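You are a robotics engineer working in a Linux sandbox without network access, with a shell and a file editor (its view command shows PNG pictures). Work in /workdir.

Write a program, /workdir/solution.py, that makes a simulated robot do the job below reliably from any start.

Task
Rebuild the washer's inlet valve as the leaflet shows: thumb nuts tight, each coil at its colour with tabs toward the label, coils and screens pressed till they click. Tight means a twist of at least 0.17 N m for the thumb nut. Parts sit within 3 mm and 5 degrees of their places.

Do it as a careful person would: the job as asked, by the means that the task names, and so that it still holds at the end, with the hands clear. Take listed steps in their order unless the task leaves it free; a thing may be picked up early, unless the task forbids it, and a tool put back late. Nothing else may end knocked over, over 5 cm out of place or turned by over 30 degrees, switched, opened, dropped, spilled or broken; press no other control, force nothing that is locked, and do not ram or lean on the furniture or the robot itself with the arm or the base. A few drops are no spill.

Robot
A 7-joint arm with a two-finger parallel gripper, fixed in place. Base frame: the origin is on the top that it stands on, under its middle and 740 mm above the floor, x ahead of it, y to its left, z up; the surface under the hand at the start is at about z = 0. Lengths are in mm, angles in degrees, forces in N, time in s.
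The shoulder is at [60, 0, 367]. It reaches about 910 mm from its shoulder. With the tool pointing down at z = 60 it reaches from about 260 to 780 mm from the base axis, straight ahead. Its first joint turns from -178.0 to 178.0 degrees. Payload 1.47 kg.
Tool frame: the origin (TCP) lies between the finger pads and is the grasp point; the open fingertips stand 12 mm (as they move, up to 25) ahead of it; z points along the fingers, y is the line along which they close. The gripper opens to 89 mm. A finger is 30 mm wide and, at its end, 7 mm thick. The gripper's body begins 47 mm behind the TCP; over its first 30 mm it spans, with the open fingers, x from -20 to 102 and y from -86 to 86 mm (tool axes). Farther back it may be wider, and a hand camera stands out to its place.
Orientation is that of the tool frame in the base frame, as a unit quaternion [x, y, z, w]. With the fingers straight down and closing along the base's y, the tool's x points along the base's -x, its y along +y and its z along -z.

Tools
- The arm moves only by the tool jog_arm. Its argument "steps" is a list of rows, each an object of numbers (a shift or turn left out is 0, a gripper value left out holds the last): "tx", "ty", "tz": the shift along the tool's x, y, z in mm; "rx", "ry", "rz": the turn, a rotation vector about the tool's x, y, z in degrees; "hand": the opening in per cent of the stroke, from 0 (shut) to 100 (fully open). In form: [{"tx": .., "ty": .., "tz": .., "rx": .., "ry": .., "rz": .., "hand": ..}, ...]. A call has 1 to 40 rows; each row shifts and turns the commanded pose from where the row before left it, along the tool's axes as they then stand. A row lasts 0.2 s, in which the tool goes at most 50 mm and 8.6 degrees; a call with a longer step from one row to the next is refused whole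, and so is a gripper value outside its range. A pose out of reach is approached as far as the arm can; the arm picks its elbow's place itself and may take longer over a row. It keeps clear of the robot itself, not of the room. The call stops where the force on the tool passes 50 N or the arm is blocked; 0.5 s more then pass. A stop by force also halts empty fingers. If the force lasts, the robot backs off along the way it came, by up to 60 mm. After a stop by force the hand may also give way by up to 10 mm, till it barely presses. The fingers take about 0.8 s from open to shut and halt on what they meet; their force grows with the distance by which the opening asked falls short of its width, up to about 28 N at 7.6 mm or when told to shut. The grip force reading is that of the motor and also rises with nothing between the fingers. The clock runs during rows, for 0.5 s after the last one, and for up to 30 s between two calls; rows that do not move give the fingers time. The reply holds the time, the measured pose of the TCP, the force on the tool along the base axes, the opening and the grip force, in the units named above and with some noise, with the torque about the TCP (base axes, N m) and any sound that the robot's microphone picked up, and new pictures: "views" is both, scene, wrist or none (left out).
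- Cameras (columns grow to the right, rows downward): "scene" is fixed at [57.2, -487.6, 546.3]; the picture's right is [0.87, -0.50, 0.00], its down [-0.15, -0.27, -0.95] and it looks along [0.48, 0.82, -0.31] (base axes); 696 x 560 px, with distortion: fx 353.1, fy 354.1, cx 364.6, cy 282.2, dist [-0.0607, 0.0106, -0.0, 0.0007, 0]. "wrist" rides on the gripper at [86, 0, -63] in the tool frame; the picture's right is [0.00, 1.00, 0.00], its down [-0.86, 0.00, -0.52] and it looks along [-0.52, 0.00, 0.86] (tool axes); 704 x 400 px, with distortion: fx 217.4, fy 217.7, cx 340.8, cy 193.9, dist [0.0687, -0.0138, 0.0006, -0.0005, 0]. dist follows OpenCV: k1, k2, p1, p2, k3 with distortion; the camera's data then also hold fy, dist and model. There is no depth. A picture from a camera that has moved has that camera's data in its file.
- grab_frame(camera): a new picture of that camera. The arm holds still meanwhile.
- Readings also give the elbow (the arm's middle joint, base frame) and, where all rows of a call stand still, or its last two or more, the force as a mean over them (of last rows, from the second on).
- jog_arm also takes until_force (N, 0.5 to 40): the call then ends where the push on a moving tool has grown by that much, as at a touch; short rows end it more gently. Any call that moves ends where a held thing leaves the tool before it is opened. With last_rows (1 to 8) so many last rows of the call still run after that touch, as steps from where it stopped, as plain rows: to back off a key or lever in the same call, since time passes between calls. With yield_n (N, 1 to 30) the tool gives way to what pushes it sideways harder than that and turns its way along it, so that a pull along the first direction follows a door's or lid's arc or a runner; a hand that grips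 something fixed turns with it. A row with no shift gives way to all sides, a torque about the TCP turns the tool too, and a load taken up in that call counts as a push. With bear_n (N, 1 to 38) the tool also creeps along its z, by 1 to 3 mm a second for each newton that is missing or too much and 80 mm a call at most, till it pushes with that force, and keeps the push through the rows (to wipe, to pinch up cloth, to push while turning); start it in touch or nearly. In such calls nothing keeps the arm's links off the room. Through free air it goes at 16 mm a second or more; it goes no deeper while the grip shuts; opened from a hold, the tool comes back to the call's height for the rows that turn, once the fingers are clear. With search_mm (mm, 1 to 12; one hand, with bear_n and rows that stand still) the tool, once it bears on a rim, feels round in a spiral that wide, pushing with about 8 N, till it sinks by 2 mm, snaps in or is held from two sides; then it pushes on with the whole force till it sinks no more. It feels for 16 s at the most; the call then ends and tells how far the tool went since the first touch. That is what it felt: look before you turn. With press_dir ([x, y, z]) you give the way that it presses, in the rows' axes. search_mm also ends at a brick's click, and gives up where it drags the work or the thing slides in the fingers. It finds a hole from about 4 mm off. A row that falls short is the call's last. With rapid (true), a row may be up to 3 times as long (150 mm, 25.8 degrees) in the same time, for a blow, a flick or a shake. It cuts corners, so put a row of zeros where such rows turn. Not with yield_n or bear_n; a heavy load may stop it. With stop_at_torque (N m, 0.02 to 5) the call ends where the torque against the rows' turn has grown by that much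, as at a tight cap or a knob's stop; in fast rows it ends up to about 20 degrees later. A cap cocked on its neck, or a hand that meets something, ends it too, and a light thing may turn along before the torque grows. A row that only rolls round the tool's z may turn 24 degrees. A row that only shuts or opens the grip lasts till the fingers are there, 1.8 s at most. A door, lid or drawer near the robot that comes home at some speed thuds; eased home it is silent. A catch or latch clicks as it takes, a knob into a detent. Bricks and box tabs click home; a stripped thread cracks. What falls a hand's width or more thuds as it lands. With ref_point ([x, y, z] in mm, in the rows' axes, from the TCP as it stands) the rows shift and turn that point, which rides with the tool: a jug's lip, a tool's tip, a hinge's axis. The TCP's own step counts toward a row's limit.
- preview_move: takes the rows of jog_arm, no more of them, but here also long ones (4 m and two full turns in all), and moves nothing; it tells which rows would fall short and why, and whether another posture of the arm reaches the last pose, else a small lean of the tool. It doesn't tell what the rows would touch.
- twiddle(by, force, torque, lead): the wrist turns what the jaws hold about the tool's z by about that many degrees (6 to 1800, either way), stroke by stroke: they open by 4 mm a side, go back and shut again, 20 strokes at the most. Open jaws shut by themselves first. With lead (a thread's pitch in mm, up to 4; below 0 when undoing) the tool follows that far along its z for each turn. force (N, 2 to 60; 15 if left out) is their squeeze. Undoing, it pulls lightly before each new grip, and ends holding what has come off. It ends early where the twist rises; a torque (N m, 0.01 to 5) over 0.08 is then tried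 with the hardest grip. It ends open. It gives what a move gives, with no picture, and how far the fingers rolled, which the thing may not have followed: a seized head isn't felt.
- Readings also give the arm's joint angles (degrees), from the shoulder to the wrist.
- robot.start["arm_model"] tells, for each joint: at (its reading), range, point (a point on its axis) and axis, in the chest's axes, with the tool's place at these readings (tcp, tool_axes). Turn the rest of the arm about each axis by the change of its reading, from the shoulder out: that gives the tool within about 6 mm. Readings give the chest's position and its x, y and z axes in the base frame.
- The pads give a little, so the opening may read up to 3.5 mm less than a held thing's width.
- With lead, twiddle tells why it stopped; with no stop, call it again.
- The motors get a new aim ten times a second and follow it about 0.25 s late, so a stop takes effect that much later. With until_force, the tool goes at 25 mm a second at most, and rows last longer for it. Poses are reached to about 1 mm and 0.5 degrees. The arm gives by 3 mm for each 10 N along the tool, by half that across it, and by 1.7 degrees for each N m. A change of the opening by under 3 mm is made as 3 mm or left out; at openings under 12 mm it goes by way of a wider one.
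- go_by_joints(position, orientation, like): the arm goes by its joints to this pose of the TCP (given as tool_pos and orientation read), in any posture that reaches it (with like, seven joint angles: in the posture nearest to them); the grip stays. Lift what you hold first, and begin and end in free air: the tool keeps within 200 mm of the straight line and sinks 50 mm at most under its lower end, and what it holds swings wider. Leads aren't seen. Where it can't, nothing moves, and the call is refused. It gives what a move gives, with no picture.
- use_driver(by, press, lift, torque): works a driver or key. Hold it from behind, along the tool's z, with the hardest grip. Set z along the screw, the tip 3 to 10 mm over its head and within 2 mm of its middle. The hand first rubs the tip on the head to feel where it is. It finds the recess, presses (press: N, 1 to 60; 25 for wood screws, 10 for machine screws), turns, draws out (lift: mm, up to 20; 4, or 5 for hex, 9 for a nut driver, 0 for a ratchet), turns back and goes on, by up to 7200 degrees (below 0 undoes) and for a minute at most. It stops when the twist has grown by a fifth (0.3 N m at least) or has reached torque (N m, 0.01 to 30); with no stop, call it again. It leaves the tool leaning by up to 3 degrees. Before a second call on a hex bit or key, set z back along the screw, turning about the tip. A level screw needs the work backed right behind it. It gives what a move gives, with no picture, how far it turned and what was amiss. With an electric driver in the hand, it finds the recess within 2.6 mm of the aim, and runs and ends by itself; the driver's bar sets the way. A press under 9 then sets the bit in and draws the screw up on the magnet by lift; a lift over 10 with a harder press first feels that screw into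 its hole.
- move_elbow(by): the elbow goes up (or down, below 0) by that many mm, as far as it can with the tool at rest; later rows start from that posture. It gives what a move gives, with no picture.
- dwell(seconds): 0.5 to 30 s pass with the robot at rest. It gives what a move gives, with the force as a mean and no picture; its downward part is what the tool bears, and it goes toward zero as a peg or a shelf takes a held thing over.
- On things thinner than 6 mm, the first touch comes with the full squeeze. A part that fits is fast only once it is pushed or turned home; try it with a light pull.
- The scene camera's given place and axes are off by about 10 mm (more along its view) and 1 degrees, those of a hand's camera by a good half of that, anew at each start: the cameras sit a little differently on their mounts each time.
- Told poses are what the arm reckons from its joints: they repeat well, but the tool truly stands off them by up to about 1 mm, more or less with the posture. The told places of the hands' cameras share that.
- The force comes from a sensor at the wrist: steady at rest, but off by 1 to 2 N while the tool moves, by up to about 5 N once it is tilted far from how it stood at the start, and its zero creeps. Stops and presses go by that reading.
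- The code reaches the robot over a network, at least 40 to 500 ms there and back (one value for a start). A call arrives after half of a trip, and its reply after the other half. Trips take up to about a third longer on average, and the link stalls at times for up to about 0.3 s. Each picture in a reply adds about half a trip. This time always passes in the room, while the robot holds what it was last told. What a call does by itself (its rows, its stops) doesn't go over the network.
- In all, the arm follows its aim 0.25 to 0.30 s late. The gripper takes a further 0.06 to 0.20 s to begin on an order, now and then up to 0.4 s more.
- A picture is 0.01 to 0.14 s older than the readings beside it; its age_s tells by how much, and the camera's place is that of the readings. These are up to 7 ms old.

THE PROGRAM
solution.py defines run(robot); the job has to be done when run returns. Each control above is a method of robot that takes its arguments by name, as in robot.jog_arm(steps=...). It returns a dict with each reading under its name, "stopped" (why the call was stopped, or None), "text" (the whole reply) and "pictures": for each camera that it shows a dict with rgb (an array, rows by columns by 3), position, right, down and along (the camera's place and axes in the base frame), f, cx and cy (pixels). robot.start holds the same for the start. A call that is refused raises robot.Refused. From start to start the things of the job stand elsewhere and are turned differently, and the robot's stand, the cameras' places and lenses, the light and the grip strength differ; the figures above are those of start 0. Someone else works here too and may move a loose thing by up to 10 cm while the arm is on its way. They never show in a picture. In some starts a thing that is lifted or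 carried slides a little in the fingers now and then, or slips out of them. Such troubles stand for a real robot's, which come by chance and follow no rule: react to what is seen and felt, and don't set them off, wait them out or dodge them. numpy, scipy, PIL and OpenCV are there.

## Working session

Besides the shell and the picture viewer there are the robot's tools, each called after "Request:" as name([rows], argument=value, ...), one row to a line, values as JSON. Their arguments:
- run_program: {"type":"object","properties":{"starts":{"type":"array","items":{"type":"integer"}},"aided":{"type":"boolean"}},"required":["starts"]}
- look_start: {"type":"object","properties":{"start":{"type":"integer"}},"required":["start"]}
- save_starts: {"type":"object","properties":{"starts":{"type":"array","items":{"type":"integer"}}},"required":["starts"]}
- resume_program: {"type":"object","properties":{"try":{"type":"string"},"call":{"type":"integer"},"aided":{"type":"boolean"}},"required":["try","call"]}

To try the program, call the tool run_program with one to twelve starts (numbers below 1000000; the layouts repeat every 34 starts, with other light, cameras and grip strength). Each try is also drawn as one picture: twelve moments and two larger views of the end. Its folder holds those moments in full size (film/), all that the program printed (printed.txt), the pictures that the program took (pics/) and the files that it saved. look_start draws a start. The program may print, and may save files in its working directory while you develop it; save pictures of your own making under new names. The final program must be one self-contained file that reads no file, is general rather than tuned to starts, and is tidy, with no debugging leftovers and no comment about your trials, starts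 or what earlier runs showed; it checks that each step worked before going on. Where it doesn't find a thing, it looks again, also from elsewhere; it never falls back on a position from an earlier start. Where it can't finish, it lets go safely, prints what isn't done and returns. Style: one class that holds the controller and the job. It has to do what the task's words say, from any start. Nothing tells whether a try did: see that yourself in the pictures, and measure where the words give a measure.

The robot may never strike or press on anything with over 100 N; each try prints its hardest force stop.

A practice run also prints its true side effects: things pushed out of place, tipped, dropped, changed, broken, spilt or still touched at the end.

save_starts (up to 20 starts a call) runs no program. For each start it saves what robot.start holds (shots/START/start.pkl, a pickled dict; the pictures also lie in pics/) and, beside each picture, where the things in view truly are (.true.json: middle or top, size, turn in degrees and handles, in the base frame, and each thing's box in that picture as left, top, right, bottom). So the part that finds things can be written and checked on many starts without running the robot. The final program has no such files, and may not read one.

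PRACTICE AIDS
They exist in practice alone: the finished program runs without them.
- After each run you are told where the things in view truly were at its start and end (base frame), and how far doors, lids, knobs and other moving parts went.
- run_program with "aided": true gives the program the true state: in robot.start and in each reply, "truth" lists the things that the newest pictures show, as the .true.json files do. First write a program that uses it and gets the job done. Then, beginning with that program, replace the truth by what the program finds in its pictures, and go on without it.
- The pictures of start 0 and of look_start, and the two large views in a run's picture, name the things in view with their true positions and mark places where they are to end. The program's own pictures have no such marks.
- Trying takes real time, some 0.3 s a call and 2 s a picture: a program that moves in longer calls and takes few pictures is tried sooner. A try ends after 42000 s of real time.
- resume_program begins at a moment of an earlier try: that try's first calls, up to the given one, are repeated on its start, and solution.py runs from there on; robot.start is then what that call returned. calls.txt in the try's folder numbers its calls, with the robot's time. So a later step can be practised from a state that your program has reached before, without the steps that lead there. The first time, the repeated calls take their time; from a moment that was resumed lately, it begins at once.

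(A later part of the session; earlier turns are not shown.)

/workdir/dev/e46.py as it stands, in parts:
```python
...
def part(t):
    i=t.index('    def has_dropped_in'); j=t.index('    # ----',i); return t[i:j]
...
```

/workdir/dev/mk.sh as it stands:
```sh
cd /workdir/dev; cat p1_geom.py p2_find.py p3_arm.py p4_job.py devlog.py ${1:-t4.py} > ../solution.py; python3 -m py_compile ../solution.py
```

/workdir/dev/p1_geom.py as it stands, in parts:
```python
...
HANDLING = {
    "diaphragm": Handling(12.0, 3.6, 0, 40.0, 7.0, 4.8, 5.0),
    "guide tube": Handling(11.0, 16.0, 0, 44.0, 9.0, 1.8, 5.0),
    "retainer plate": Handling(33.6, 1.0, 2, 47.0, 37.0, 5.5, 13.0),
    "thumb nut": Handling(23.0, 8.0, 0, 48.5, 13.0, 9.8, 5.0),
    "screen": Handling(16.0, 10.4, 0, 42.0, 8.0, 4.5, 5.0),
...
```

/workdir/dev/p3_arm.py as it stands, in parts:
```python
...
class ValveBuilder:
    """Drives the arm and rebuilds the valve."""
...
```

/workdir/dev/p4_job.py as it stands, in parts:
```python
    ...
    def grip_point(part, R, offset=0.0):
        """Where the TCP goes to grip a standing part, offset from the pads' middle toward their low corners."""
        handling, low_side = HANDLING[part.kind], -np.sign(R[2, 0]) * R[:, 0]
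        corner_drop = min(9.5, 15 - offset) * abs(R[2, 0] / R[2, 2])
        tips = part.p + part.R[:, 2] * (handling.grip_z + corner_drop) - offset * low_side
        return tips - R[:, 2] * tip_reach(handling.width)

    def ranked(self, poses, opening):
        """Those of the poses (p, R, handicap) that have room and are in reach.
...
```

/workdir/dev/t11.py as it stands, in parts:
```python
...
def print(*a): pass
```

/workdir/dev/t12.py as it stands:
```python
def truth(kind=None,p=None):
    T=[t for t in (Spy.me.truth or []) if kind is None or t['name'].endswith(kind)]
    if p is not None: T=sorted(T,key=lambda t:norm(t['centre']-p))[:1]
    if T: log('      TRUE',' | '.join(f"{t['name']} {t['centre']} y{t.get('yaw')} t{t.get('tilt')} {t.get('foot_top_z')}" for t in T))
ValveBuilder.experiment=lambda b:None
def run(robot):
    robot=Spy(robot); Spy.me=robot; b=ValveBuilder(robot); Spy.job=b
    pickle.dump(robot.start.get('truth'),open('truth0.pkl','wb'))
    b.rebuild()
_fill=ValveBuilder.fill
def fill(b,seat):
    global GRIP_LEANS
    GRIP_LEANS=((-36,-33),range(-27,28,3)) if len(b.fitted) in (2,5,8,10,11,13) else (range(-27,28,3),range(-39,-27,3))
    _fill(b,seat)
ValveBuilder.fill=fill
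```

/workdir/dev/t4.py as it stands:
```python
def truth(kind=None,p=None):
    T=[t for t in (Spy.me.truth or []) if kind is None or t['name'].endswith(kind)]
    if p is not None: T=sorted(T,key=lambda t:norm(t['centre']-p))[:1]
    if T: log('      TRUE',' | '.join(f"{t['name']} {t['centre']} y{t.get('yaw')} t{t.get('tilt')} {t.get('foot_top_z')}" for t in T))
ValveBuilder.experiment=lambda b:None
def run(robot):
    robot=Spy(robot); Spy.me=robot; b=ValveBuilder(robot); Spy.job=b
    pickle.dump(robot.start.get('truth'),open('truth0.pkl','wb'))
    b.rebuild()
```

Request:
run_program(starts=[249,238,234,231,248,228], aided=true)

```text
start 249: the program ran to its end; ended at 1343 s after 583 calls; force stops 0; side effects: none; picture: runs/040_start249/film.png
truly, at the start (base frame, mm): inlet valve body middle [397.0, 348.0, 25.0], turned 11.0 degrees; diaphragm middle [137.0, 272.0, 6.0], turned 13.0 degrees; guide tube middle [124.0, 326.0, 19.0], turned 13.0 degrees; diaphragm middle [190.0, 285.0, 6.0], turned 13.0 degrees; guide tube middle [178.0, 338.0, 19.0], turned 13.0 degrees; diaphragm middle [244.0, 297.0, 6.0], turned 13.0 degrees; guide tube middle [231.0, 351.0, 19.0], turned 13.0 degrees; retainer plate middle [630.0, 505.0, 11.0], turned 14.0 degrees; thumb nut middle [610.0, 443.0, 8.0], turned 14.0 degrees; thumb nut middle [678.0, 460.0, 8.0], turned 14.0 degrees; red coil middle [721.0, 414.0, 17.0], turned 14.0 degrees; yellow coil middle [595.0, 382.0, 17.0], turned 14.0 degrees; blue coil middle [658.0, 398.0, 17.0], turned 14.0 degrees; inlet screen middle [136.0, 385.0, 11.0], turned 13.0 degrees; inlet screen middle [194.0, 399.0, 11.0], turned 13.0 degrees; diaphragm tray middle [178.0, 338.0, -1.0], turned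 13.0 degrees
truly, at the end (base frame, mm): inlet valve body middle [397.0, 348.0, 25.0], turned 11.0 degrees; guide tube middle [399.0, 344.0, 58.0], turned -36.0 degrees; guide tube middle [438.0, 351.0, 58.0], turned -6.0 degrees; guide tube middle [359.0, 336.0, 58.0], turned -5.0 degrees; retainer plate middle [398.0, 343.0, 45.0], turned 11.0 degrees; thumb nut middle [320.0, 327.0, 52.0], turned 2.0 degrees; thumb nut middle [477.0, 359.0, 52.0], turned -24.0 degrees; red coil middle [359.0, 336.0, 69.0], turned 12.0 degrees; yellow coil middle [399.0, 344.0, 69.0], turned 11.0 degrees; blue coil middle [438.0, 351.0, 69.0], turned 11.0 degrees; inlet screen middle [420.0, 400.0, 48.0], turned -58.0 degrees; inlet screen middle [357.0, 388.0, 48.0], turned 25.0 degrees; coil tray middle [644.0, 451.0, 1.0], turned 14.0 degrees; diaphragm tray middle [178.0, 339.0, -1.0], turned 13.0 degrees; small red t-shirt middle [487.0, 656.0, 25.0], its own corners (two of the hem, then the upper outer ends) [[468.0, 685.0, 3.0], [468.0, 658.0, -4.0], [416.0, 580.0, -5.0], [578.0, 706.0, -4.0]], the middle of its top edge [513.0, 618.0, -4.0], 22% lying open
Trouble: the retainer plate isn't where it was.

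start 238: the program ran to its end; ended at 1305 s after 573 calls; force stops 0; side effects: none; picture: runs/040_start238/film.png
truly, at the start (base frame, mm): inlet valve body middle [487.0, 269.0, 21.0], turned -173.0 degrees; diaphragm middle [193.0, 231.0, 2.0], turned -2.0 degrees; guide tube middle [195.0, 286.0, 16.0], turned -2.0 degrees; diaphragm middle [248.0, 229.0, 2.0], turned -2.0 degrees; guide tube middle [250.0, 284.0, 16.0], turned -2.0 degrees; diaphragm middle [303.0, 227.0, 2.0], turned -2.0 degrees; guide tube middle [305.0, 282.0, 16.0], turned -2.0 degrees; retainer plate middle [736.0, 323.0, 8.0], turned -2.0 degrees; thumb nut middle [699.0, 269.0, 4.0], turned -2.0 degrees; thumb nut middle [769.0, 267.0, 4.0], turned -2.0 degrees; red coil middle [798.0, 211.0, 14.0], turned -2.0 degrees; yellow coil middle [668.0, 215.0, 14.0], turned -2.0 degrees; blue coil middle [733.0, 213.0, 14.0], turned -2.0 degrees; inlet screen middle [221.0, 340.0, 7.0], turned -2.0 degrees; inlet screen middle [281.0, 338.0, 7.0], turned -2.0 degrees
truly, at the end (base frame, mm): inlet valve body middle [487.0, 269.0, 21.0], turned -173.0 degrees; guide tube middle [447.0, 270.0, 55.0], turned -116.0 degrees; guide tube middle [487.0, 275.0, 55.0], turned -25.0 degrees; guide tube middle [527.0, 279.0, 55.0], turned -25.0 degrees; retainer plate middle [488.0, 274.0, 42.0], turned 7.0 degrees; thumb nut middle [566.0, 284.0, 48.0], turned -19.0 degrees; thumb nut middle [407.0, 264.0, 48.0], turned -26.0 degrees; red coil middle [527.0, 279.0, 65.0], turned -171.0 degrees; yellow coil middle [487.0, 275.0, 65.0], turned -172.0 degrees; blue coil middle [447.0, 270.0, 65.0], turned -173.0 degrees; inlet screen middle [462.0, 218.0, 45.0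], turned -20.0 degrees; inlet screen middle [525.0, 226.0, 45.0], turned -24.0 degrees; diaphragm tray middle [249.0, 284.0, -5.0], turned -2.0 degrees; inlet valve leaflet middle [284.0, 536.0, 124.0], turned -10.0 degrees; coil tray middle [734.0, 268.0, -3.0], turned -2.0 degrees; small red t-shirt middle [631.0, 511.0, 21.0], its own corners (two of the hem, then the upper outer ends) [[620.0, 543.0, -1.0], [613.0, 518.0, -8.0], [543.0, 455.0, -8.0], [731.0, 535.0, -7.0]], the middle of its top edge [646.0, 466.0, -7.0], 22% lying open
Trouble: the diaphragm isn't where it was.
Trouble: the thumb nut isn't in the fingers.

start 234: the program ran to its end; ended at 2400 s after 994 calls; force stops 0; side effects: none; picture: runs/040_start234/film.png
truly, at the start (base frame, mm): inlet valve body middle [216.0, 496.0, 23.0], turned 114.0 degrees; diaphragm middle [86.0, 764.0, 4.0], turned -78.0 degrees; guide tube middle [140.0, 775.0, 18.0], turned -78.0 degrees; diaphragm middle [97.0, 710.0, 4.0], turned -78.0 degrees; guide tube middle [151.0, 721.0, 18.0], turned -78.0 degrees; diaphragm middle [108.0, 656.0, 4.0], turned -78.0 degrees; guide tube middle [162.0, 667.0, 18.0], turned -78.0 degrees; retainer plate middle [311.0, 252.0, 10.0], turned -82.0 degrees; thumb nut middle [252.0, 279.0, 6.0], turned -82.0 degrees; thumb nut middle [262.0, 209.0, 6.0], turned -82.0 degrees; red coil middle [212.0, 172.0, 16.0], turned -82.0 degrees; yellow coil middle [193.0, 300.0, 16.0], turned -82.0 degrees; blue coil middle [203.0, 236.0, 16.0], turned -82.0 degrees; inlet screen middle [199.0, 761.0, 9.0], turned -78.0 degrees; inlet screen middle [211.0, 702.0, 9.0], turned -78.0 degrees; diaphragm tray middle [151.0, 721.0, -3.0], turned -78.0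 degrees
truly, at the end (base frame, mm): inlet valve body middle [215.0, 496.0, 23.0], turned 114.0 degrees; guide tube middle [204.0, 535.0, 57.0], turned -106.0 degrees; guide tube middle [220.0, 498.0, 57.0], turned -85.0 degrees; guide tube middle [237.0, 462.0, 57.0], turned -86.0 degrees; retainer plate middle [220.0, 498.0, 44.0], turned -66.0 degrees; thumb nut middle [252.0, 424.0, 50.0], turned -84.0 degrees; thumb nut middle [188.0, 571.0, 50.0], turned -5.0 degrees; red coil middle [237.0, 462.0, 67.0], turned 115.0 degrees; yellow coil middle [220.0, 498.0, 67.0], turned 114.0 degrees; blue coil middle [204.0, 535.0, 67.0], turned 114.0 degrees; inlet screen middle [159.0, 506.0, 46.0], turned -87.0 degrees; inlet screen middle [185.0, 447.0, 46.0], turned -82.0 degrees; diaphragm tray middle [151.0, 721.0, -3.0], turned -78.0 degrees; small red t-shirt middle [461.0, 403.0, 23.0], its own corners (two of the hem, then the upper outer ends) [[489.0, 420.0, 1.0], [463.0, 422.0, -6.0], [386.0, 476.0, -6.0], [507.0, 311.0, -6.0]], the middle of its top edge [421.0, 378.0, -6.0], 22% lying open; coil tray middle [257.0, 246.0, -1.0], turned -82.0 degrees; inlet valve leaflet middle [393.0, 828.0, 125.0], turned -80.0 degrees
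Trouble: the guide tube doesn't go in.
Trouble: the guide tube doesn't go in.
Trouble: the retainer plate isn't where it was.
Trouble: the thumb nut can't be taken up the right way round.
Trouble: the thumb nut isn't in the fingers.
Trouble: the thumb nut isn't in the fingers.
Trouble: the thumb nut isn't in the fingers.
Trouble: the thumb nut isn't in the fingers.
Trouble: the thumb nut isn't in the fingers.
Trouble: the thumb nut isn't in the fingers.
Trouble: the thumb nut isn't in the fingers.
Trouble: the thumb nut isn't in the fingers.
Trouble: the blue coil can't be brought over its seat.

start 231: the program ran to its end; ended at 1354 s after 574 calls; force stops 0; side effects: none; picture: runs/040_start231/film.png
truly, at the start (base frame, mm): inlet valve body middle [354.0, 329.0, 30.0], turned -84.0 degrees; diaphragm middle [111.0, 265.0, 11.0], turned 15.0 degrees; guide tube middle [97.0, 318.0, 25.0], turned 15.0 degrees; diaphragm middle [165.0, 279.0, 11.0], turned 15.0 degrees; guide tube middle [151.0, 332.0, 25.0], turned 15.0 degrees; diaphragm middle [218.0, 293.0, 11.0], turned 15.0 degrees; guide tube middle [204.0, 346.0, 25.0], turned 15.0 degrees; retainer plate middle [605.0, 509.0, 17.0], turned 15.0 degrees; thumb nut middle [586.0, 447.0, 13.0], turned 15.0 degrees; thumb nut middle [653.0, 465.0, 13.0], turned 15.0 degrees; red coil middle [696.0, 419.0, 23.0], turned 15.0 degrees; yellow coil middle [571.0, 386.0, 23.0], turned 15.0 degrees; blue coil middle [634.0, 403.0, 23.0], turned 15.0 degrees; inlet screen middle [107.0, 378.0, 16.0], turned 15.0 degrees; inlet screen middle [166.0, 393.0, 16.0], turned 15.0 degrees
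truly, at the end (base frame, mm): inlet valve body middle [354.0, 329.0, 30.0], turned -84.0 degrees; guide tube middle [353.0, 289.0, 64.0], turned 64.0 degrees; guide tube middle [349.0, 328.0, 64.0], turned -9.0 degrees; guide tube middle [345.0, 368.0, 64.0], turned -9.0 degrees; retainer plate middle [348.0, 327.0, 51.0], turned 96.0 degrees; thumb nut middle [357.0, 248.0, 57.0], turned 4.0 degrees; thumb nut middle [340.0, 408.0, 57.0], turned 30.0 degrees; red coil middle [345.0, 368.0, 74.0], turned -84.0 degrees; yellow coil middle [349.0, 328.0, 74.0], turned -84.0 degrees; blue coil middle [353.0, 289.0, 74.0], turned -85.0 degrees; inlet screen middle [404.0, 302.0, 53.0], turned 24.0 degrees; inlet screen middle [397.0, 365.0, 53.0], turned -8.0 degrees; diaphragm tray middle [151.0, 333.0, 4.0], turned 15.0 degrees; coil tray middle [620.0, 456.0, 6.0], turned 15.0 degrees; small red t-shirt middle [451.0, 659.0, 30.0], its own corners (two of the hem, then the upper outer ends) [[432.0, 687.0, 8.0], [432.0, 660.0, 1.0], [382.0, 580.0, 1.0], [540.0, 711.0, 1.0]], the middle of its top edge [478.0, 621.0, 1.0], 22% lying open
Trouble: the retainer plate isn't in the fingers.

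start 248: the program ran to its end; ended at 1361 s after 626 calls; force stops 0; side effects: none; picture: runs/040_start248/film.png
truly, at the start (base frame, mm): inlet valve body middle [465.0, 236.0, 26.0], turned -135.0 degrees; diaphragm middle [185.0, 151.0, 7.0], turned 6.0 degrees; guide tube middle [179.0, 206.0, 20.0], turned 6.0 degrees; diaphragm middle [240.0, 157.0, 7.0], turned 6.0 degrees; guide tube middle [234.0, 211.0, 20.0], turned 6.0 degrees; diaphragm middle [294.0, 162.0, 7.0], turned 6.0 degrees; guide tube middle [289.0, 217.0, 20.0], turned 6.0 degrees; retainer plate middle [713.0, 328.0, 12.0], turned 8.0 degrees; thumb nut middle [686.0, 269.0, 9.0], turned 8.0 degrees; thumb nut middle [755.0, 278.0, 9.0], turned 8.0 degrees; red coil middle [792.0, 227.0, 18.0], turned 8.0 degrees; yellow coil middle [663.0, 210.0, 18.0], turned 8.0 degrees; blue coil middle [728.0, 219.0, 18.0], turned 8.0 degrees; inlet screen middle [199.0, 263.0, 12.0], turned 6.0 degrees; inlet screen middle [258.0, 269.0, 12.0], turned 6.0 degrees; inlet valve leaflet middle [111.0, 451.0, 128.0], turned 10.0 degrees
truly, at the end (base frame, mm): inlet valve body middle [465.0, 235.0, 26.0], turned -135.0 degrees; guide tube middle [434.0, 210.0, 59.0], turned 23.0 degrees; guide tube middle [462.0, 239.0, 59.0], turned -8.0 degrees; guide tube middle [490.0, 268.0, 59.0], turned -8.0 degrees; retainer plate middle [461.0, 238.0, 46.0], turned 45.0 degrees; thumb nut middle [405.0, 182.0, 53.0], turned 36.0 degrees; thumb nut middle [517.0, 296.0, 53.0], turned -1.0 degrees; red coil middle [490.0, 268.0, 69.0], turned -134.0 degrees; yellow coil middle [462.0, 239.0, 69.0], turned -135.0 degrees; blue coil middle [434.0, 210.0, 69.0], turned -133.0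 degrees; inlet screen middle [478.0, 179.0, 52.0], turned -92.0 degrees; inlet screen middle [521.0, 225.0, 49.0], turned -6.0 degrees; diaphragm tray middle [234.0, 212.0, 0.0], turned 6.0 degrees; coil tray middle [721.0, 274.0, 2.0], turned 8.0 degrees; small red t-shirt middle [582.0, 487.0, 26.0], its own corners (two of the hem, then the upper outer ends) [[567.0, 517.0, 4.0], [563.0, 491.0, -3.0], [502.0, 420.0, -4.0], [678.0, 524.0, -3.0]], the middle of its top edge [603.0, 445.0, -3.0], 22% lying open; inlet valve leaflet middle [111.0, 451.0, 128.0], turned 10.0 degrees
Trouble: the thumb nut isn't in the fingers.
Trouble: the thumb nut isn't where it was.
Trouble: the thumb nut isn't in the fingers.
Not done: a screen is on its seat, but didn't click or come tight.

start 228: the program ran to its end; ended at 1944 s after 803 calls; force stops 0; side effects: none; picture: runs/040_start228/film.png
truly, at the start (base frame, mm): inlet valve body middle [472.0, 218.0, 25.0], turned 95.0 degrees; diaphragm middle [191.0, 211.0, 6.0], turned -3.0 degrees; guide tube middle [194.0, 266.0, 20.0], turned -3.0 degrees; diaphragm middle [246.0, 208.0, 6.0], turned -3.0 degrees; guide tube middle [249.0, 263.0, 20.0], turned -3.0 degrees; diaphragm middle [301.0, 205.0, 6.0], turned -3.0 degrees; guide tube middle [304.0, 260.0, 20.0], turned -3.0 degrees; retainer plate middle [730.0, 288.0, 12.0], turned 1.0 degrees; thumb nut middle [697.0, 232.0, 8.0], turned 1.0 degrees; thumb nut middle [767.0, 234.0, 8.0], turned 1.0 degrees; red coil middle [798.0, 179.0, 18.0], turned 1.0 degrees; yellow coil middle [668.0, 176.0, 18.0], turned 1.0 degrees; blue coil middle [733.0, 178.0, 18.0], turned 1.0 degrees; inlet screen middle [222.0, 320.0, 11.0], turned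 -3.0 degrees; inlet screen middle [282.0, 316.0, 11.0], turned -3.0 degrees; diaphragm tray middle [249.0, 263.0, -1.0], turned -3.0 degrees
truly, at the end (base frame, mm): inlet valve body middle [471.0, 218.0, 25.0], turned 95.0 degrees; guide tube middle [474.0, 258.0, 59.0], turned -53.0 degrees; guide tube middle [477.0, 219.0, 59.0], turned -58.0 degrees; guide tube middle [481.0, 179.0, 59.0], turned -28.0 degrees; retainer plate middle [477.0, 218.0, 46.0], turned 95.0 degrees; thumb nut middle [469.0, 298.0, 52.0], turned -149.0 degrees; thumb nut middle [484.0, 139.0, 52.0], turned 19.0 degrees; red coil middle [481.0, 179.0, 69.0], turned 95.0 degrees; yellow coil middle [477.0, 219.0, 69.0], turned 95.0 degrees; blue coil middle [474.0, 258.0, 69.0], turned 95.0 degrees; inlet screen middle [422.0, 246.0, 48.0], turned 19.0 degrees; inlet screen middle [428.0, 182.0, 48.0], turned -26.0 degrees; diaphragm tray middle [251.0, 265.0, -1.0], turned -3.0 degrees; small red t-shirt middle [635.0, 482.0, 25.0], its own corners (two of the hem, then the upper outer ends) [[625.0, 515.0, 3.0], [617.0, 490.0, -4.0], [546.0, 429.0, -4.0], [736.0, 504.0, -4.0]], the middle of its top edge [649.0, 438.0, -4.0], 22% lying open; coil tray middle [732.0, 233.0, 1.0], turned 1.0 degrees; inlet valve leaflet middle [219.0, 545.0, 127.0], turned -5.0 degrees
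Trouble: the thumb nut isn't in the fingers.
Trouble: the thumb nut isn't in the fingers.
Trouble: the thumb nut isn't where it was.
Trouble: the thumb nut isn't in the fingers.
Trouble: the thumb nut isn't in the fingers.
Trouble: the thumb nut isn't in the fingers.
Trouble: the red coil doesn't go in.
Trouble: the blue coil doesn't go in.
```

```bash
cd /workdir/runs; for s in 249 238 234 231 248 228; do echo "== $s"; grep -E "=====|TROUBLE| grip " 040_start$s/log.txt | python3 -c "
import sys,re,math
o=[]
for l in sys.stdin:
    n=l.split()[0]
    if '=====' in l: o.append('| '+l.split()[2][:4])
    elif 'TROUBLE' in l: o.append(n+'!'+l.split()[-1])
    else: o.append('%.0f'%math.degrees(math.acos(-float(l.split()[-1][:-1]))))
print(' '.join(o))"; done; cat /workdir/dev/seg.sh
```

```text
== 249
| diap 0 | diap 0 | diap 33 | guid 0 | guid 0 | guid 33 | reta 0 #269!was | reta 14 | thum 0 | thum 33 | scre 0 | scre 33 | red 33 | yell 0 | blue 33
== 238
| diap 0 | diap 0 | diap 33 #133!was | diap 33 | guid 0 | guid 0 | guid 33 | reta 11 | thum 0 | thum 33 #341!fingers | thum 33 | scre 0 | scre 33 | red 14 | yell 0 | blue 33
== 234
| diap 0 | diap 0 | diap 33 | guid 0 | guid 8 | guid 33 #233!in | guid 33 #268!in | guid 33 | reta 0 #314!was | reta 0 | thum 0 | thum 33 0 33 0 33 30 #437!round | thum 33 30 33 30 33 #486!fingers | thum 33 0 33 #537!fingers | thum 33 #559!fingers | thum 33 #580!fingers | thum 33 30 33 #615!fingers | thum 33 #634!fingers | thum 33 #655!fingers | thum 33 30 33 #691!fingers | thum 0 33 | scre 0 | scre 33 | red 0 | yell 0 | blue 33 #946!seat | blue 0
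== 231
| diap 0 | diap 0 | diap 33 | guid 0 | guid 0 | guid 33 33 | reta 11 #273!fingers | reta 11 | thum 11 | thum 33 | scre 0 | scre 33 | red 33 | yell 0 | blue 33
== 248
| diap 0 | diap 0 | diap 8 | guid 0 | guid 0 | guid 0 | reta 8 | thum 11 | thum 33 #329!fingers | thum 33 0 33 #372!was | thum 33 #392!fingers | thum 33 | scre 0 | scre 33 | red 14 | yell 0 | blue 0
== 228
| diap 0 | diap 0 | diap 0 | guid 0 | guid 0 | guid 33 | reta 8 | thum 8 #289!fingers | thum 0 #313!fingers | thum 0 8 | thum 22 #366!was | thum 33 0 14 33 #447!fingers | thum 33 #468!fingers | thum 33 #489!fingers | thum 33 | scre 0 | scre 33 | red 33 #642!in | red 33 | yell 0 | blue 33 #752!in | blue 33
#!/bin/sh
# seg.sh run from to [spy]
f=/workdir/runs/$1/${4:-log}.txt
awk -v a=$2 -v b=$3 '{n=substr($1,2)+0} /^#/ && n>=a && n<=b' $f | grep -v " cand " | sed 's/z\[-\?0.00 -\?0.00 1.00\] //g' | cut -c1-${W:-190}
```

```bash
cd /workdir/dev; W=170 ./seg.sh 040_start234 366 400; W=170 ./seg.sh 040_start234 372 384 spy; W=170 ./seg.sh 040_start234 545 560;  W=170 ./seg.sh 040_start234 553 560 spy; echo; W=170 ./seg.sh 040_start248 320 330;  W=170 ./seg.sh 040_start248 323 330 spy; echo; grep -n "===== screen" ../runs/040_start248/log.txt
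```

```text
#367 sight 0.66 <thumb nut [252.21 279.85 -1.66] t0 yaw-0.0> False
#369 sighted <thumb nut [252.76 280.44 -0.41] t0 yaw-0.0>
#369       TRUE thumb nut [252.0, 279.0, 6.0] y-82.0 t0 [-2.0, 15.0]
#371 sighted <thumb nut [252.61 280.28 -0.65] t0 yaw-0.0>
#371       TRUE thumb nut [252.0, 279.0, 6.0] y-82.0 t0 [-2.0, 15.0]
#378 held (0.61, [-0.15 -0.04 0.00], [0.00 -0.00 -0.00]) (0.65, [-3.01 -0.10 2.35], [-0.00 -2.03 0.00]) 0.61
#378       TRUE thumb nut [252.0, 423.0, 108.0] y-58.0 t0 [100.0, 117.0]
#378 valve 0.65 [0.16 0.02 -0.00] 0.14
#380 held (0.60, [-0.01 0.02 0.00], [0.00 -0.01 0.00]) (0.64, [-2.63 -0.12 2.41], [0.00 -1.71 -0.00]) 0.60
#380       TRUE thumb nut [252.0, 423.0, 72.0] y-58.0 t0 [63.0, 80.0]
#380 valve 0.60 [0.16 -0.06 -0.00] -0.07
#382 lower [-0.02 0.45 6.81] (-0.60, 0.10, 0.90) None
#382 height 6.81
#388 valve 0.67 [-0.36 -0.27 -0.00] -0.18
#390 twiddle None 1080.00 [0.05 -0.53 -1.92] None
#391 twiddle None 990.00 [0.35 0.07 -2.62] None
#392 twiddle the twist at the wrist rose to the torque asked for 83.00 [-0.45 -0.23 -3.22] None
#395 seat thumb nut 0.65 (1.00) 0.50 0.21
#395       TRUE thumb nut [252.0, 424.0, 50.0] y-85.0 t0 [42.0, 59.0]
#395 ===== thumb nut 80.00 88.17
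#395 grip [270.58 198.92 33.46] -53.99 [-0.32 0.44 -0.84]
#372 809.4 jog_arm until_force=5 n=1 tx=-0.22 ty=-0.03 tz=0.24 -> [252.7, 280.5, 32.8] F[-0.6, 0.2, 0.5] T[-0.03, -0.08, 0.01] w38.6 g0.1  
#373 811.4 jog_arm n=1 hand=16 -> [252.7, 280.5, 32.8] F[-0.4, -0.1, 0.6] T[0.03, -0.07, 0.0] w22.2 g27.8  
#374 813.0 jog_arm until_force=7 n=4 tz=-20.0 -> [252.5, 280.9, 52.6] F[-0.3, 0.2, 0.2] T[-0.01, -0.06, -0.02] w22.2 g27.4  
#375 815.0 jog_arm n=4 tz=-91.01 -> [252.2, 280.3, 144.3] F[-0.6, 0.0, 0.2] T[0.0, -0.08, -0.01] w22.2 g27.3  
#376 817.5 go_by_joints p=[251.82 425.56 143.34] -> [252.5, 425.3, 143.7] F[-0.5, -0.1, -0.1] T[0.02, -0.07, -0.01] w22.2 g26.9   J[64.1, 17.0, 1.5, 129.2, -0.6, 33.8, -1
#377 819.3 jog_arm n=1 tz=8.55 -> [252.5, 425.5, 134.9] F[-0.5, 0.0, 0.0] T[0.02, -0.07, -0.01] w22.2 g27.7  
#378 820.4 jog_arm views=wrist n=1 -> [252.5, 425.5, 134.9] F[-0.4, -0.1, 0.0] T[0.02, -0.07, -0.01] w22.2 g27.1  
#379 823.2 jog_arm until_force=6 n=8 tx=0.23 ty=0.35 tz=36.5 -> [252.4, 425.3, 98.2] F[-0.1, -0.2, 0.2] T[0.04, -0.02, 0.0] w22.2 g27.4  
#380 824.3 jog_arm views=wrist n=1 -> [252.3, 425.2, 98.4] F[-0.4, -0.2, 0.2] T[0.03, -0.06, -0.01] w22.2 g26.9  
#381 825.7 jog_arm until_force=6 n=1 tx=-0.08 ty=0.09 -> [252.3, 425.2, 98.4] F[-0.5, 0.0, 0.1] T[0.01, -0.08, -0.01] w22.2 g27.6  
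#382 829.0 jog_arm until_force=4 n=18 tx=0.05 ty=0.03 tz=27.0 -> [252.2, 426.0, 82.1] F[-0.6, 0.1, 0.9] T[-0.01, -0.09, 0.0] w21.8 g26.5 stopped in row 13: force 
#383 830.5 jog_arm n=1 hand=37 -> [252.2, 426.0, 82.0] F[-0.2, 0.0, 0.5] T[0.0, -0.03, 0.0] w33.1 g0.0  
#384 832.6 jog_arm until_force=7 n=6 tz=-30.0 -> [251.8, 425.5, 112.2] F[-0.7, 0.1, 0.1] T[0.0, -0.11, -0.01] w33.1 g0.1  
#550 sight 0.48 <thumb nut [252.14 283.95 -1.66] t0 yaw-0.0> False
#552 sighted <thumb nut [252.29 284.06 0.56] t0 yaw-0.0>
#552       TRUE thumb nut [252.0, 284.0, 6.0] y-116.0 t0 [-2.0, 15.0]
#554 sighted <thumb nut [252.20 284.10 0.04] t0 yaw-0.0>
#554       TRUE thumb nut [252.0, 284.0, 6.0] y-116.0 t0 [-2.0, 15.0]
#559 TROUBLE the thumb nut isn't in the fingers
#560 ===== thumb nut 80.00 152.07
#553 1328.7 jog_arm until_force=5 n=4 tx=1.23 ty=0.19 tz=16.16 -> [257.7, 272.4, 35.9] F[0.2, 0.5, -0.1] T[-0.06, 0.04, 0.04] w39.4 g0.1  
#554 1329.8 jog_arm views=wrist n=1 -> [257.8, 272.2, 36.0] F[0.0, 0.3, -0.2] T[-0.03, 0.01, 0.01] w39.4 g0.0  
#555 1331.1 jog_arm until_force=5 n=1 tx=-0.21 ty=-0.07 tz=0.47 -> [257.8, 272.2, 35.1] F[0.2, 0.3, -0.2] T[-0.03, 0.04, 0.04] w39.4 g0.1  
#556 1333.3 jog_arm n=1 hand=16 -> [259.2, 272.3, 37.9] F[0.8, -0.9, 7.0] T[-0.05, 0.08, 0.05] w11.3 g0.0  
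#557 1334.4 jog_arm n=1 -> [259.2, 272.4, 37.8] F[0.5, -1.0, 7.1] T[-0.04, 0.03, 0.02] w11.3 g0.2  
#558 1336.3 jog_arm n=1 hand=37 -> [259.3, 272.3, 38.0] F[0.1, 0.4, 0.2] T[-0.08, 0.02, 0.03] w33.1 g0.0  
#559 1338.4 jog_arm until_force=7 n=6 tz=-30.0 -> [264.9, 256.8, 60.4] F[0.0, 0.6, 0.0] T[-0.09, 0.01, 0.02] w33.1 g0.1  
#560 1339.5 jog_arm views=wrist n=1 -> [264.8, 257.0, 60.3] F[0.3, 0.4, 0.0] T[-0.05, 0.05, 0.03] w33.1 g0.1  

#320 sight 0.73 <thumb nut [685.41 268.29 0.14] t0 yaw0.0> False
#322 sighted <thumb nut [685.68 268.36 0.26] t0 yaw0.0>
#322       TRUE thumb nut [686.0, 269.0, 9.0] y8.0 t0 [0.0, 17.0]
#324 sighted <thumb nut [685.80 268.39 0.27] t0 yaw0.0>
#324       TRUE thumb nut [686.0, 269.0, 9.0] y8.0 t0 [0.0, 17.0]
#329 TROUBLE the thumb nut isn't in the fingers
#330 ===== thumb nut 80.00 69.36
#323 681.4 jog_arm until_force=5 n=4 tx=0.29 ty=0.05 tz=18.05 -> [673.4, 263.1, 35.5] F[2.5, 0.7, 0.2] T[-0.09, 0.33, 0.04] w39.2 g0.1  
#324 682.2 jog_arm views=wrist n=1 -> [673.4, 263.3, 35.6] F[2.5, 0.9, 0.0] T[-0.11, 0.32, 0.02] w39.2 g0.1  
#325 683.2 jog_arm until_force=5 n=1 tx=0.1 ty=0.02 tz=0.05 -> [673.3, 263.3, 35.6] F[2.5, 0.7, 0.0] T[-0.09, 0.32, 0.04] w39.2 g0.1  
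#326 684.9 jog_arm n=1 hand=16 -> [673.3, 263.5, 35.6] F[2.5, 0.6, 0.6] T[-0.1, 0.32, 0.03] w13.2 g0.0 stopped in row 1: the held thing left the tool; the commanded pose 
#327 685.8 jog_arm n=1 -> [673.2, 263.5, 35.5] F[2.4, 0.9, 0.3] T[-0.13, 0.32, 0.01] w14.0 g0.0  
#328 686.8 jog_arm n=1 hand=37 -> [673.2, 263.5, 35.4] F[2.4, 0.8, 0.1] T[-0.12, 0.3, 0.02] w33.2 g0.0  
#329 688.7 jog_arm until_force=7 n=6 tz=-30.0 -> [658.1, 257.5, 60.3] F[2.6, 0.8, -0.2] T[-0.09, 0.31, 0.03] w33.2 g0.1  
#330 689.5 jog_arm views=wrist n=1 -> [658.3, 257.5, 61.4] F[2.5, 0.9, 0.1] T[-0.12, 0.32, 0.02] w33.2 g0.0  

269:#435 ===== screen -32.00 121.94
290:#474 ===== screen 32.00 124.25
```

```bash
cd /workdir/dev; W=150 ./seg.sh 040_start248 474 530 | grep -v " valve "; W=200 ./seg.sh 040_start248 495 520 spy | grep -v "views\|go_by"; echo; W=150 ./seg.sh 040_start228 622 643 | grep -v " valve "
```

```text
#474 seat screen 0.73 (0.94, 1.00) 1.14 1.06
#474       TRUE inlet screen [521.0, 226.0, 49.0] y-6.0 t0 [37.0, 60.0]
#474 ===== screen 32.00 124.25
#474 grip [203.40 259.26 40.27] -37.79 [-0.43 0.33 -0.84]
#481 sight 0.54 <screen [198.41 263.25 0.14] t0 yaw-0.0> False
#483 sighted <screen [198.26 263.28 0.39] t0 yaw-0.0>
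#483       TRUE inlet screen [199.0, 263.0, 12.0] y6.0 t0 [0.0, 23.0]
#485 sighted <screen [198.43 263.39 0.82] t0 yaw-0.0>
#485       TRUE inlet screen [199.0, 263.0, 12.0] y6.0 t0 [0.0, 23.0]
#488 touched <screen [198.52 263.41 -2.75] t0 yaw-0.0>
#494 held (0.62, [0.71 -0.07 -0.00], [-0.00 -0.04 -0.00]) (0.62, [-0.86 -0.13 2.58], [-0.00 0.95 -0.00]) 0.49
#494       TRUE inlet screen [477.0, 181.0, 118.0] y-99.0 t0 [107.0, 130.0]
#496 held (0.67, [0.82 -0.12 0.00], [-0.00 0.02 -0.00]) (0.66, [0.82 -0.07 0.83], [-0.00 1.89 -0.00]) 0.59
#496       TRUE inlet screen [478.0, 181.0, 70.0] y-99.0 t0 [59.0, 82.0]
#498 lower [0.11 -0.53 4.21] (2.40, 0.40, 0.40) None
#498 height 4.21
#516 seat screen 0.40 (0.31, 0.56) 0.53 1.40
#516       TRUE inlet screen [478.0, 179.0, 53.0] y-86.0 t73 [33.0, 72.0]
#516 ===== red coil -40.00 126.39
#516 grip [785.96 226.56 35.68] -172.08 [0.26 0.04 -0.97]
#523 sight 0.67 <red coil [792.42 227.30 0.14] t0 yaw7.1> False
#525 sighted <red coil [792.32 227.49 0.09] t0 yaw7.3>
#525       TRUE red coil [793.0, 228.0, 18.0] y8.0 t0 [0.0, 36.0]
#527 sighted <red coil [792.41 227.44 0.36] t0 yaw7.2>
#527       TRUE red coil [793.0, 228.0, 18.0] y8.0 t0 [0.0, 36.0]
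#495 1138.4 jog_arm until_force=6 n=10 tx=-25.2 ty=-0.49 tz=40.86 -> [470.2, 174.8, 96.9] F[2.9, 0.5, 0.1] T[-0.08, 0.39, 0.13] w15.7 g19.8  
#497 1140.3 jog_arm until_force=6 n=1 tx=-0.45 ty=0.12 tz=-0.29 -> [470.1, 174.9, 97.1] F[2.9, 0.5, 0.1] T[-0.08, 0.38, 0.13] w15.7 g20.0  
#498 1145.2 jog_arm until_force=4 n=32 tx=-11.88 ty=-0.05 tz=18.51 -> [469.3, 174.4, 82.7] F[2.4, 0.4, 0.4] T[-0.08, 0.36, 0.11] w15.7 g20.2 stopped in row 22: force 
#499 1146.5 jog_arm n=1 hand=29 -> [469.3, 174.4, 82.7] F[2.7, 0.7, 0.2] T[-0.11, 0.37, 0.09] w25.7 g0.1  
#500 1148.6 jog_arm until_force=7 n=7 tz=-30.0 -> [456.4, 164.5, 108.4] F[2.5, 0.9, 0.1] T[-0.14, 0.34, 0.07] w25.7 g0.1  
#501 1149.7 jog_arm n=1 hand=21 -> [456.4, 164.6, 108.4] F[2.5, 1.0, 0.1] T[-0.14, 0.34, 0.07] w18.9 g0.1  
#502 1150.7 jog_arm n=2 tx=20.09 ty=0.08 tz=-31.3 -> [456.9, 164.4, 145.2] F[2.6, 0.4, 0.1] T[-0.08, 0.35, 0.1] w18.9 g0.0  
#504 1155.2 jog_arm n=1 tz=14.21 -> [475.9, 180.2, 131.0] F[1.0, 0.2, -0.7] T[-0.04, 0.16, 0.01] w18.9 g0.0  
#506 1159.7 jog_arm until_force=4 n=14 tx=-0.68 ty=0.71 tz=55.0 rz=0.17 -> [476.7, 178.9, 84.1] F[1.7, 0.3, 0.2] T[0.01, 0.16, 0.01] w18.9 g0.3 stopped in row 14: force 
#507 1161.2 jog_arm until_force=7 n=4 tz=-20.0 -> [476.3, 178.5, 104.2] F[1.3, 0.1, -1.1] T[-0.02, 0.2, 0.01] w18.9 g0.0  
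#508 1162.0 jog_arm n=1 hand=21 -> [476.3, 178.5, 103.8] F[1.3, 0.0, -1.0] T[-0.01, 0.2, 0.0] w18.9 g0.0  
#509 1163.1 jog_arm n=2 tz=-41.04 -> [475.8, 178.0, 145.4] F[1.0, -0.1, -1.2] T[0.01, 0.17, 0.01] w18.9 g0.0  
#511 1165.4 jog_arm n=1 tz=14.21 -> [476.7, 179.8, 131.1] F[1.3, -0.1, -0.6] T[0.0, 0.2, 0.01] w18.9 g0.1  
#513 1169.9 jog_arm until_force=4 n=14 tx=0.35 ty=0.11 tz=55.0 rz=0.01 -> [476.5, 179.5, 84.2] F[1.3, 0.0, -1.3] T[0.0, 0.2, 0.0] w18.9 g0.1 stopped in row 14: force 
#514 1171.3 jog_arm until_force=7 n=4 tz=-20.0 -> [476.6, 180.1, 104.2] F[1.2, 0.1, -1.1] T[-0.02, 0.18, 0.01] w18.9 g0.1  
#515 1172.4 jog_arm n=1 hand=36 -> [475.4, 180.2, 104.4] F[1.1, 0.0, -0.9] T[-0.01, 0.18, 0.01] w31.6 g0.0  
#517 1174.7 jog_arm n=2 tz=-40.94 -> [476.0, 180.0, 145.3] F[1.5, -0.4, -0.8] T[0.06, 0.22, 0.01] w31.6 g0.1  
#519 1177.6 jog_arm n=1 tz=3.32 -> [758.0, 222.1, 141.8] F[1.8, 0.6, -0.7] T[-0.09, 0.25, 0.0] w31.6 g0.0  
#520 1178.6 jog_arm n=1 hand=49 -> [758.1, 222.1, 141.8] F[1.8, 0.6, -0.9] T[-0.08, 0.23, 0.0] w43.5 g0.0  

#623 sight 0.65 <red coil [798.22 179.03 -0.16] t0 yaw-0.1> False
#625 sighted <red coil [797.75 179.00 1.81] t0 yaw1.5>
#625       TRUE red coil [798.0, 179.0, 18.0] y1.0 t0 [0.0, 36.0]
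#627 sighted <red coil [797.89 179.07 0.97] t0 yaw1.2>
#627       TRUE red coil [798.0, 179.0, 18.0] y1.0 t0 [0.0, 36.0]
#634 held (0.52, [-0.08 0.27 -0.00], [-0.01 -0.02 0.01]) (0.58, [-5.91 0.14 1.49], [-0.00 -7.37 0.02]) 0.49
#634       TRUE red coil [480.0, 178.0, 120.0] y95.0 t0 [101.0, 138.0]
#636 held (0.52, [0.48 -0.16 -0.01], [-0.02 -0.05 -0.02]) (0.64, [-5.33 0.07 1.47], [-0.00 -7.50 0.02]) 0.50
#636       TRUE red coil [481.0, 179.0, 106.0] y95.0 t0 [88.0, 124.0]
#636 SLID
#638 held (0.64, [0.08 0.15 -0.01], [-0.01 -0.04 0.03]) (0.64, [-0.41 0.17 0.51], [-0.02 -0.09 0.04]) 0.61
#638       TRUE red coil [480.0, 181.0, 110.0] y95.0 t7 [91.0, 130.0]
#640 lower [1.05 -0.88 26.14] (0.10, -1.00, 0.30) None
#640 height 26.14
#641 search
#641 height 12.64
#642 search
#642 height 11.34
#642 TROUBLE the red coil doesn't go in
#643 ===== red coil -40.00 241.59
```

```bash
cd /workdir/dev; cat > e48.py <<'E'
s=open('p4_job.py').read()
old='''        """Where the TCP goes to grip a standing part, offset from the pads' middle toward their low corners."""
        handling, low_side = HANDLING[part.kind], -np.sign(R[2, 0]) * R[:, 0]
        corner_drop = min(9.5, 15 - offset) * abs(R[2, 0] / R[2, 2])
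'''
new='''        """Where the TCP goes to grip a standing part, offset from the pads' middle toward their low corners.

        A leaning hand stays higher for the sake of those corners, but less so at a nut, whose head is low.
        """
        handling, low_side = HANDLING[part.kind], -np.sign(R[2, 0]) * R[:, 0]
        corner_drop = min(4.5 if part.kind == "thumb nut" else 9.5, 15 - offset) * abs(R[2, 0] / R[2, 2])
'''
assert old in s
open('p4_job.py','w').write(s.replace(old,new))
E
python3 e48.py; cat t4.py > t12.py; cat >> t12.py <<'E'
_fill=ValveBuilder.fill
def fill(b,seat):
    global GRIP_LEANS
    n=len(b.fitted)
    if n==9: raise LookupError('test')
    GRIP_LEANS=((-36,),range(-27,28,3)) if n==8 else ((-24,),range(-27,28,3)) if n==7 else (range(-27,28,3),range(-39,-27,3))
    _fill(b,seat)
ValveBuilder.fill=fill
E
sh mk.sh t12.py
```

```text
(no output)
```

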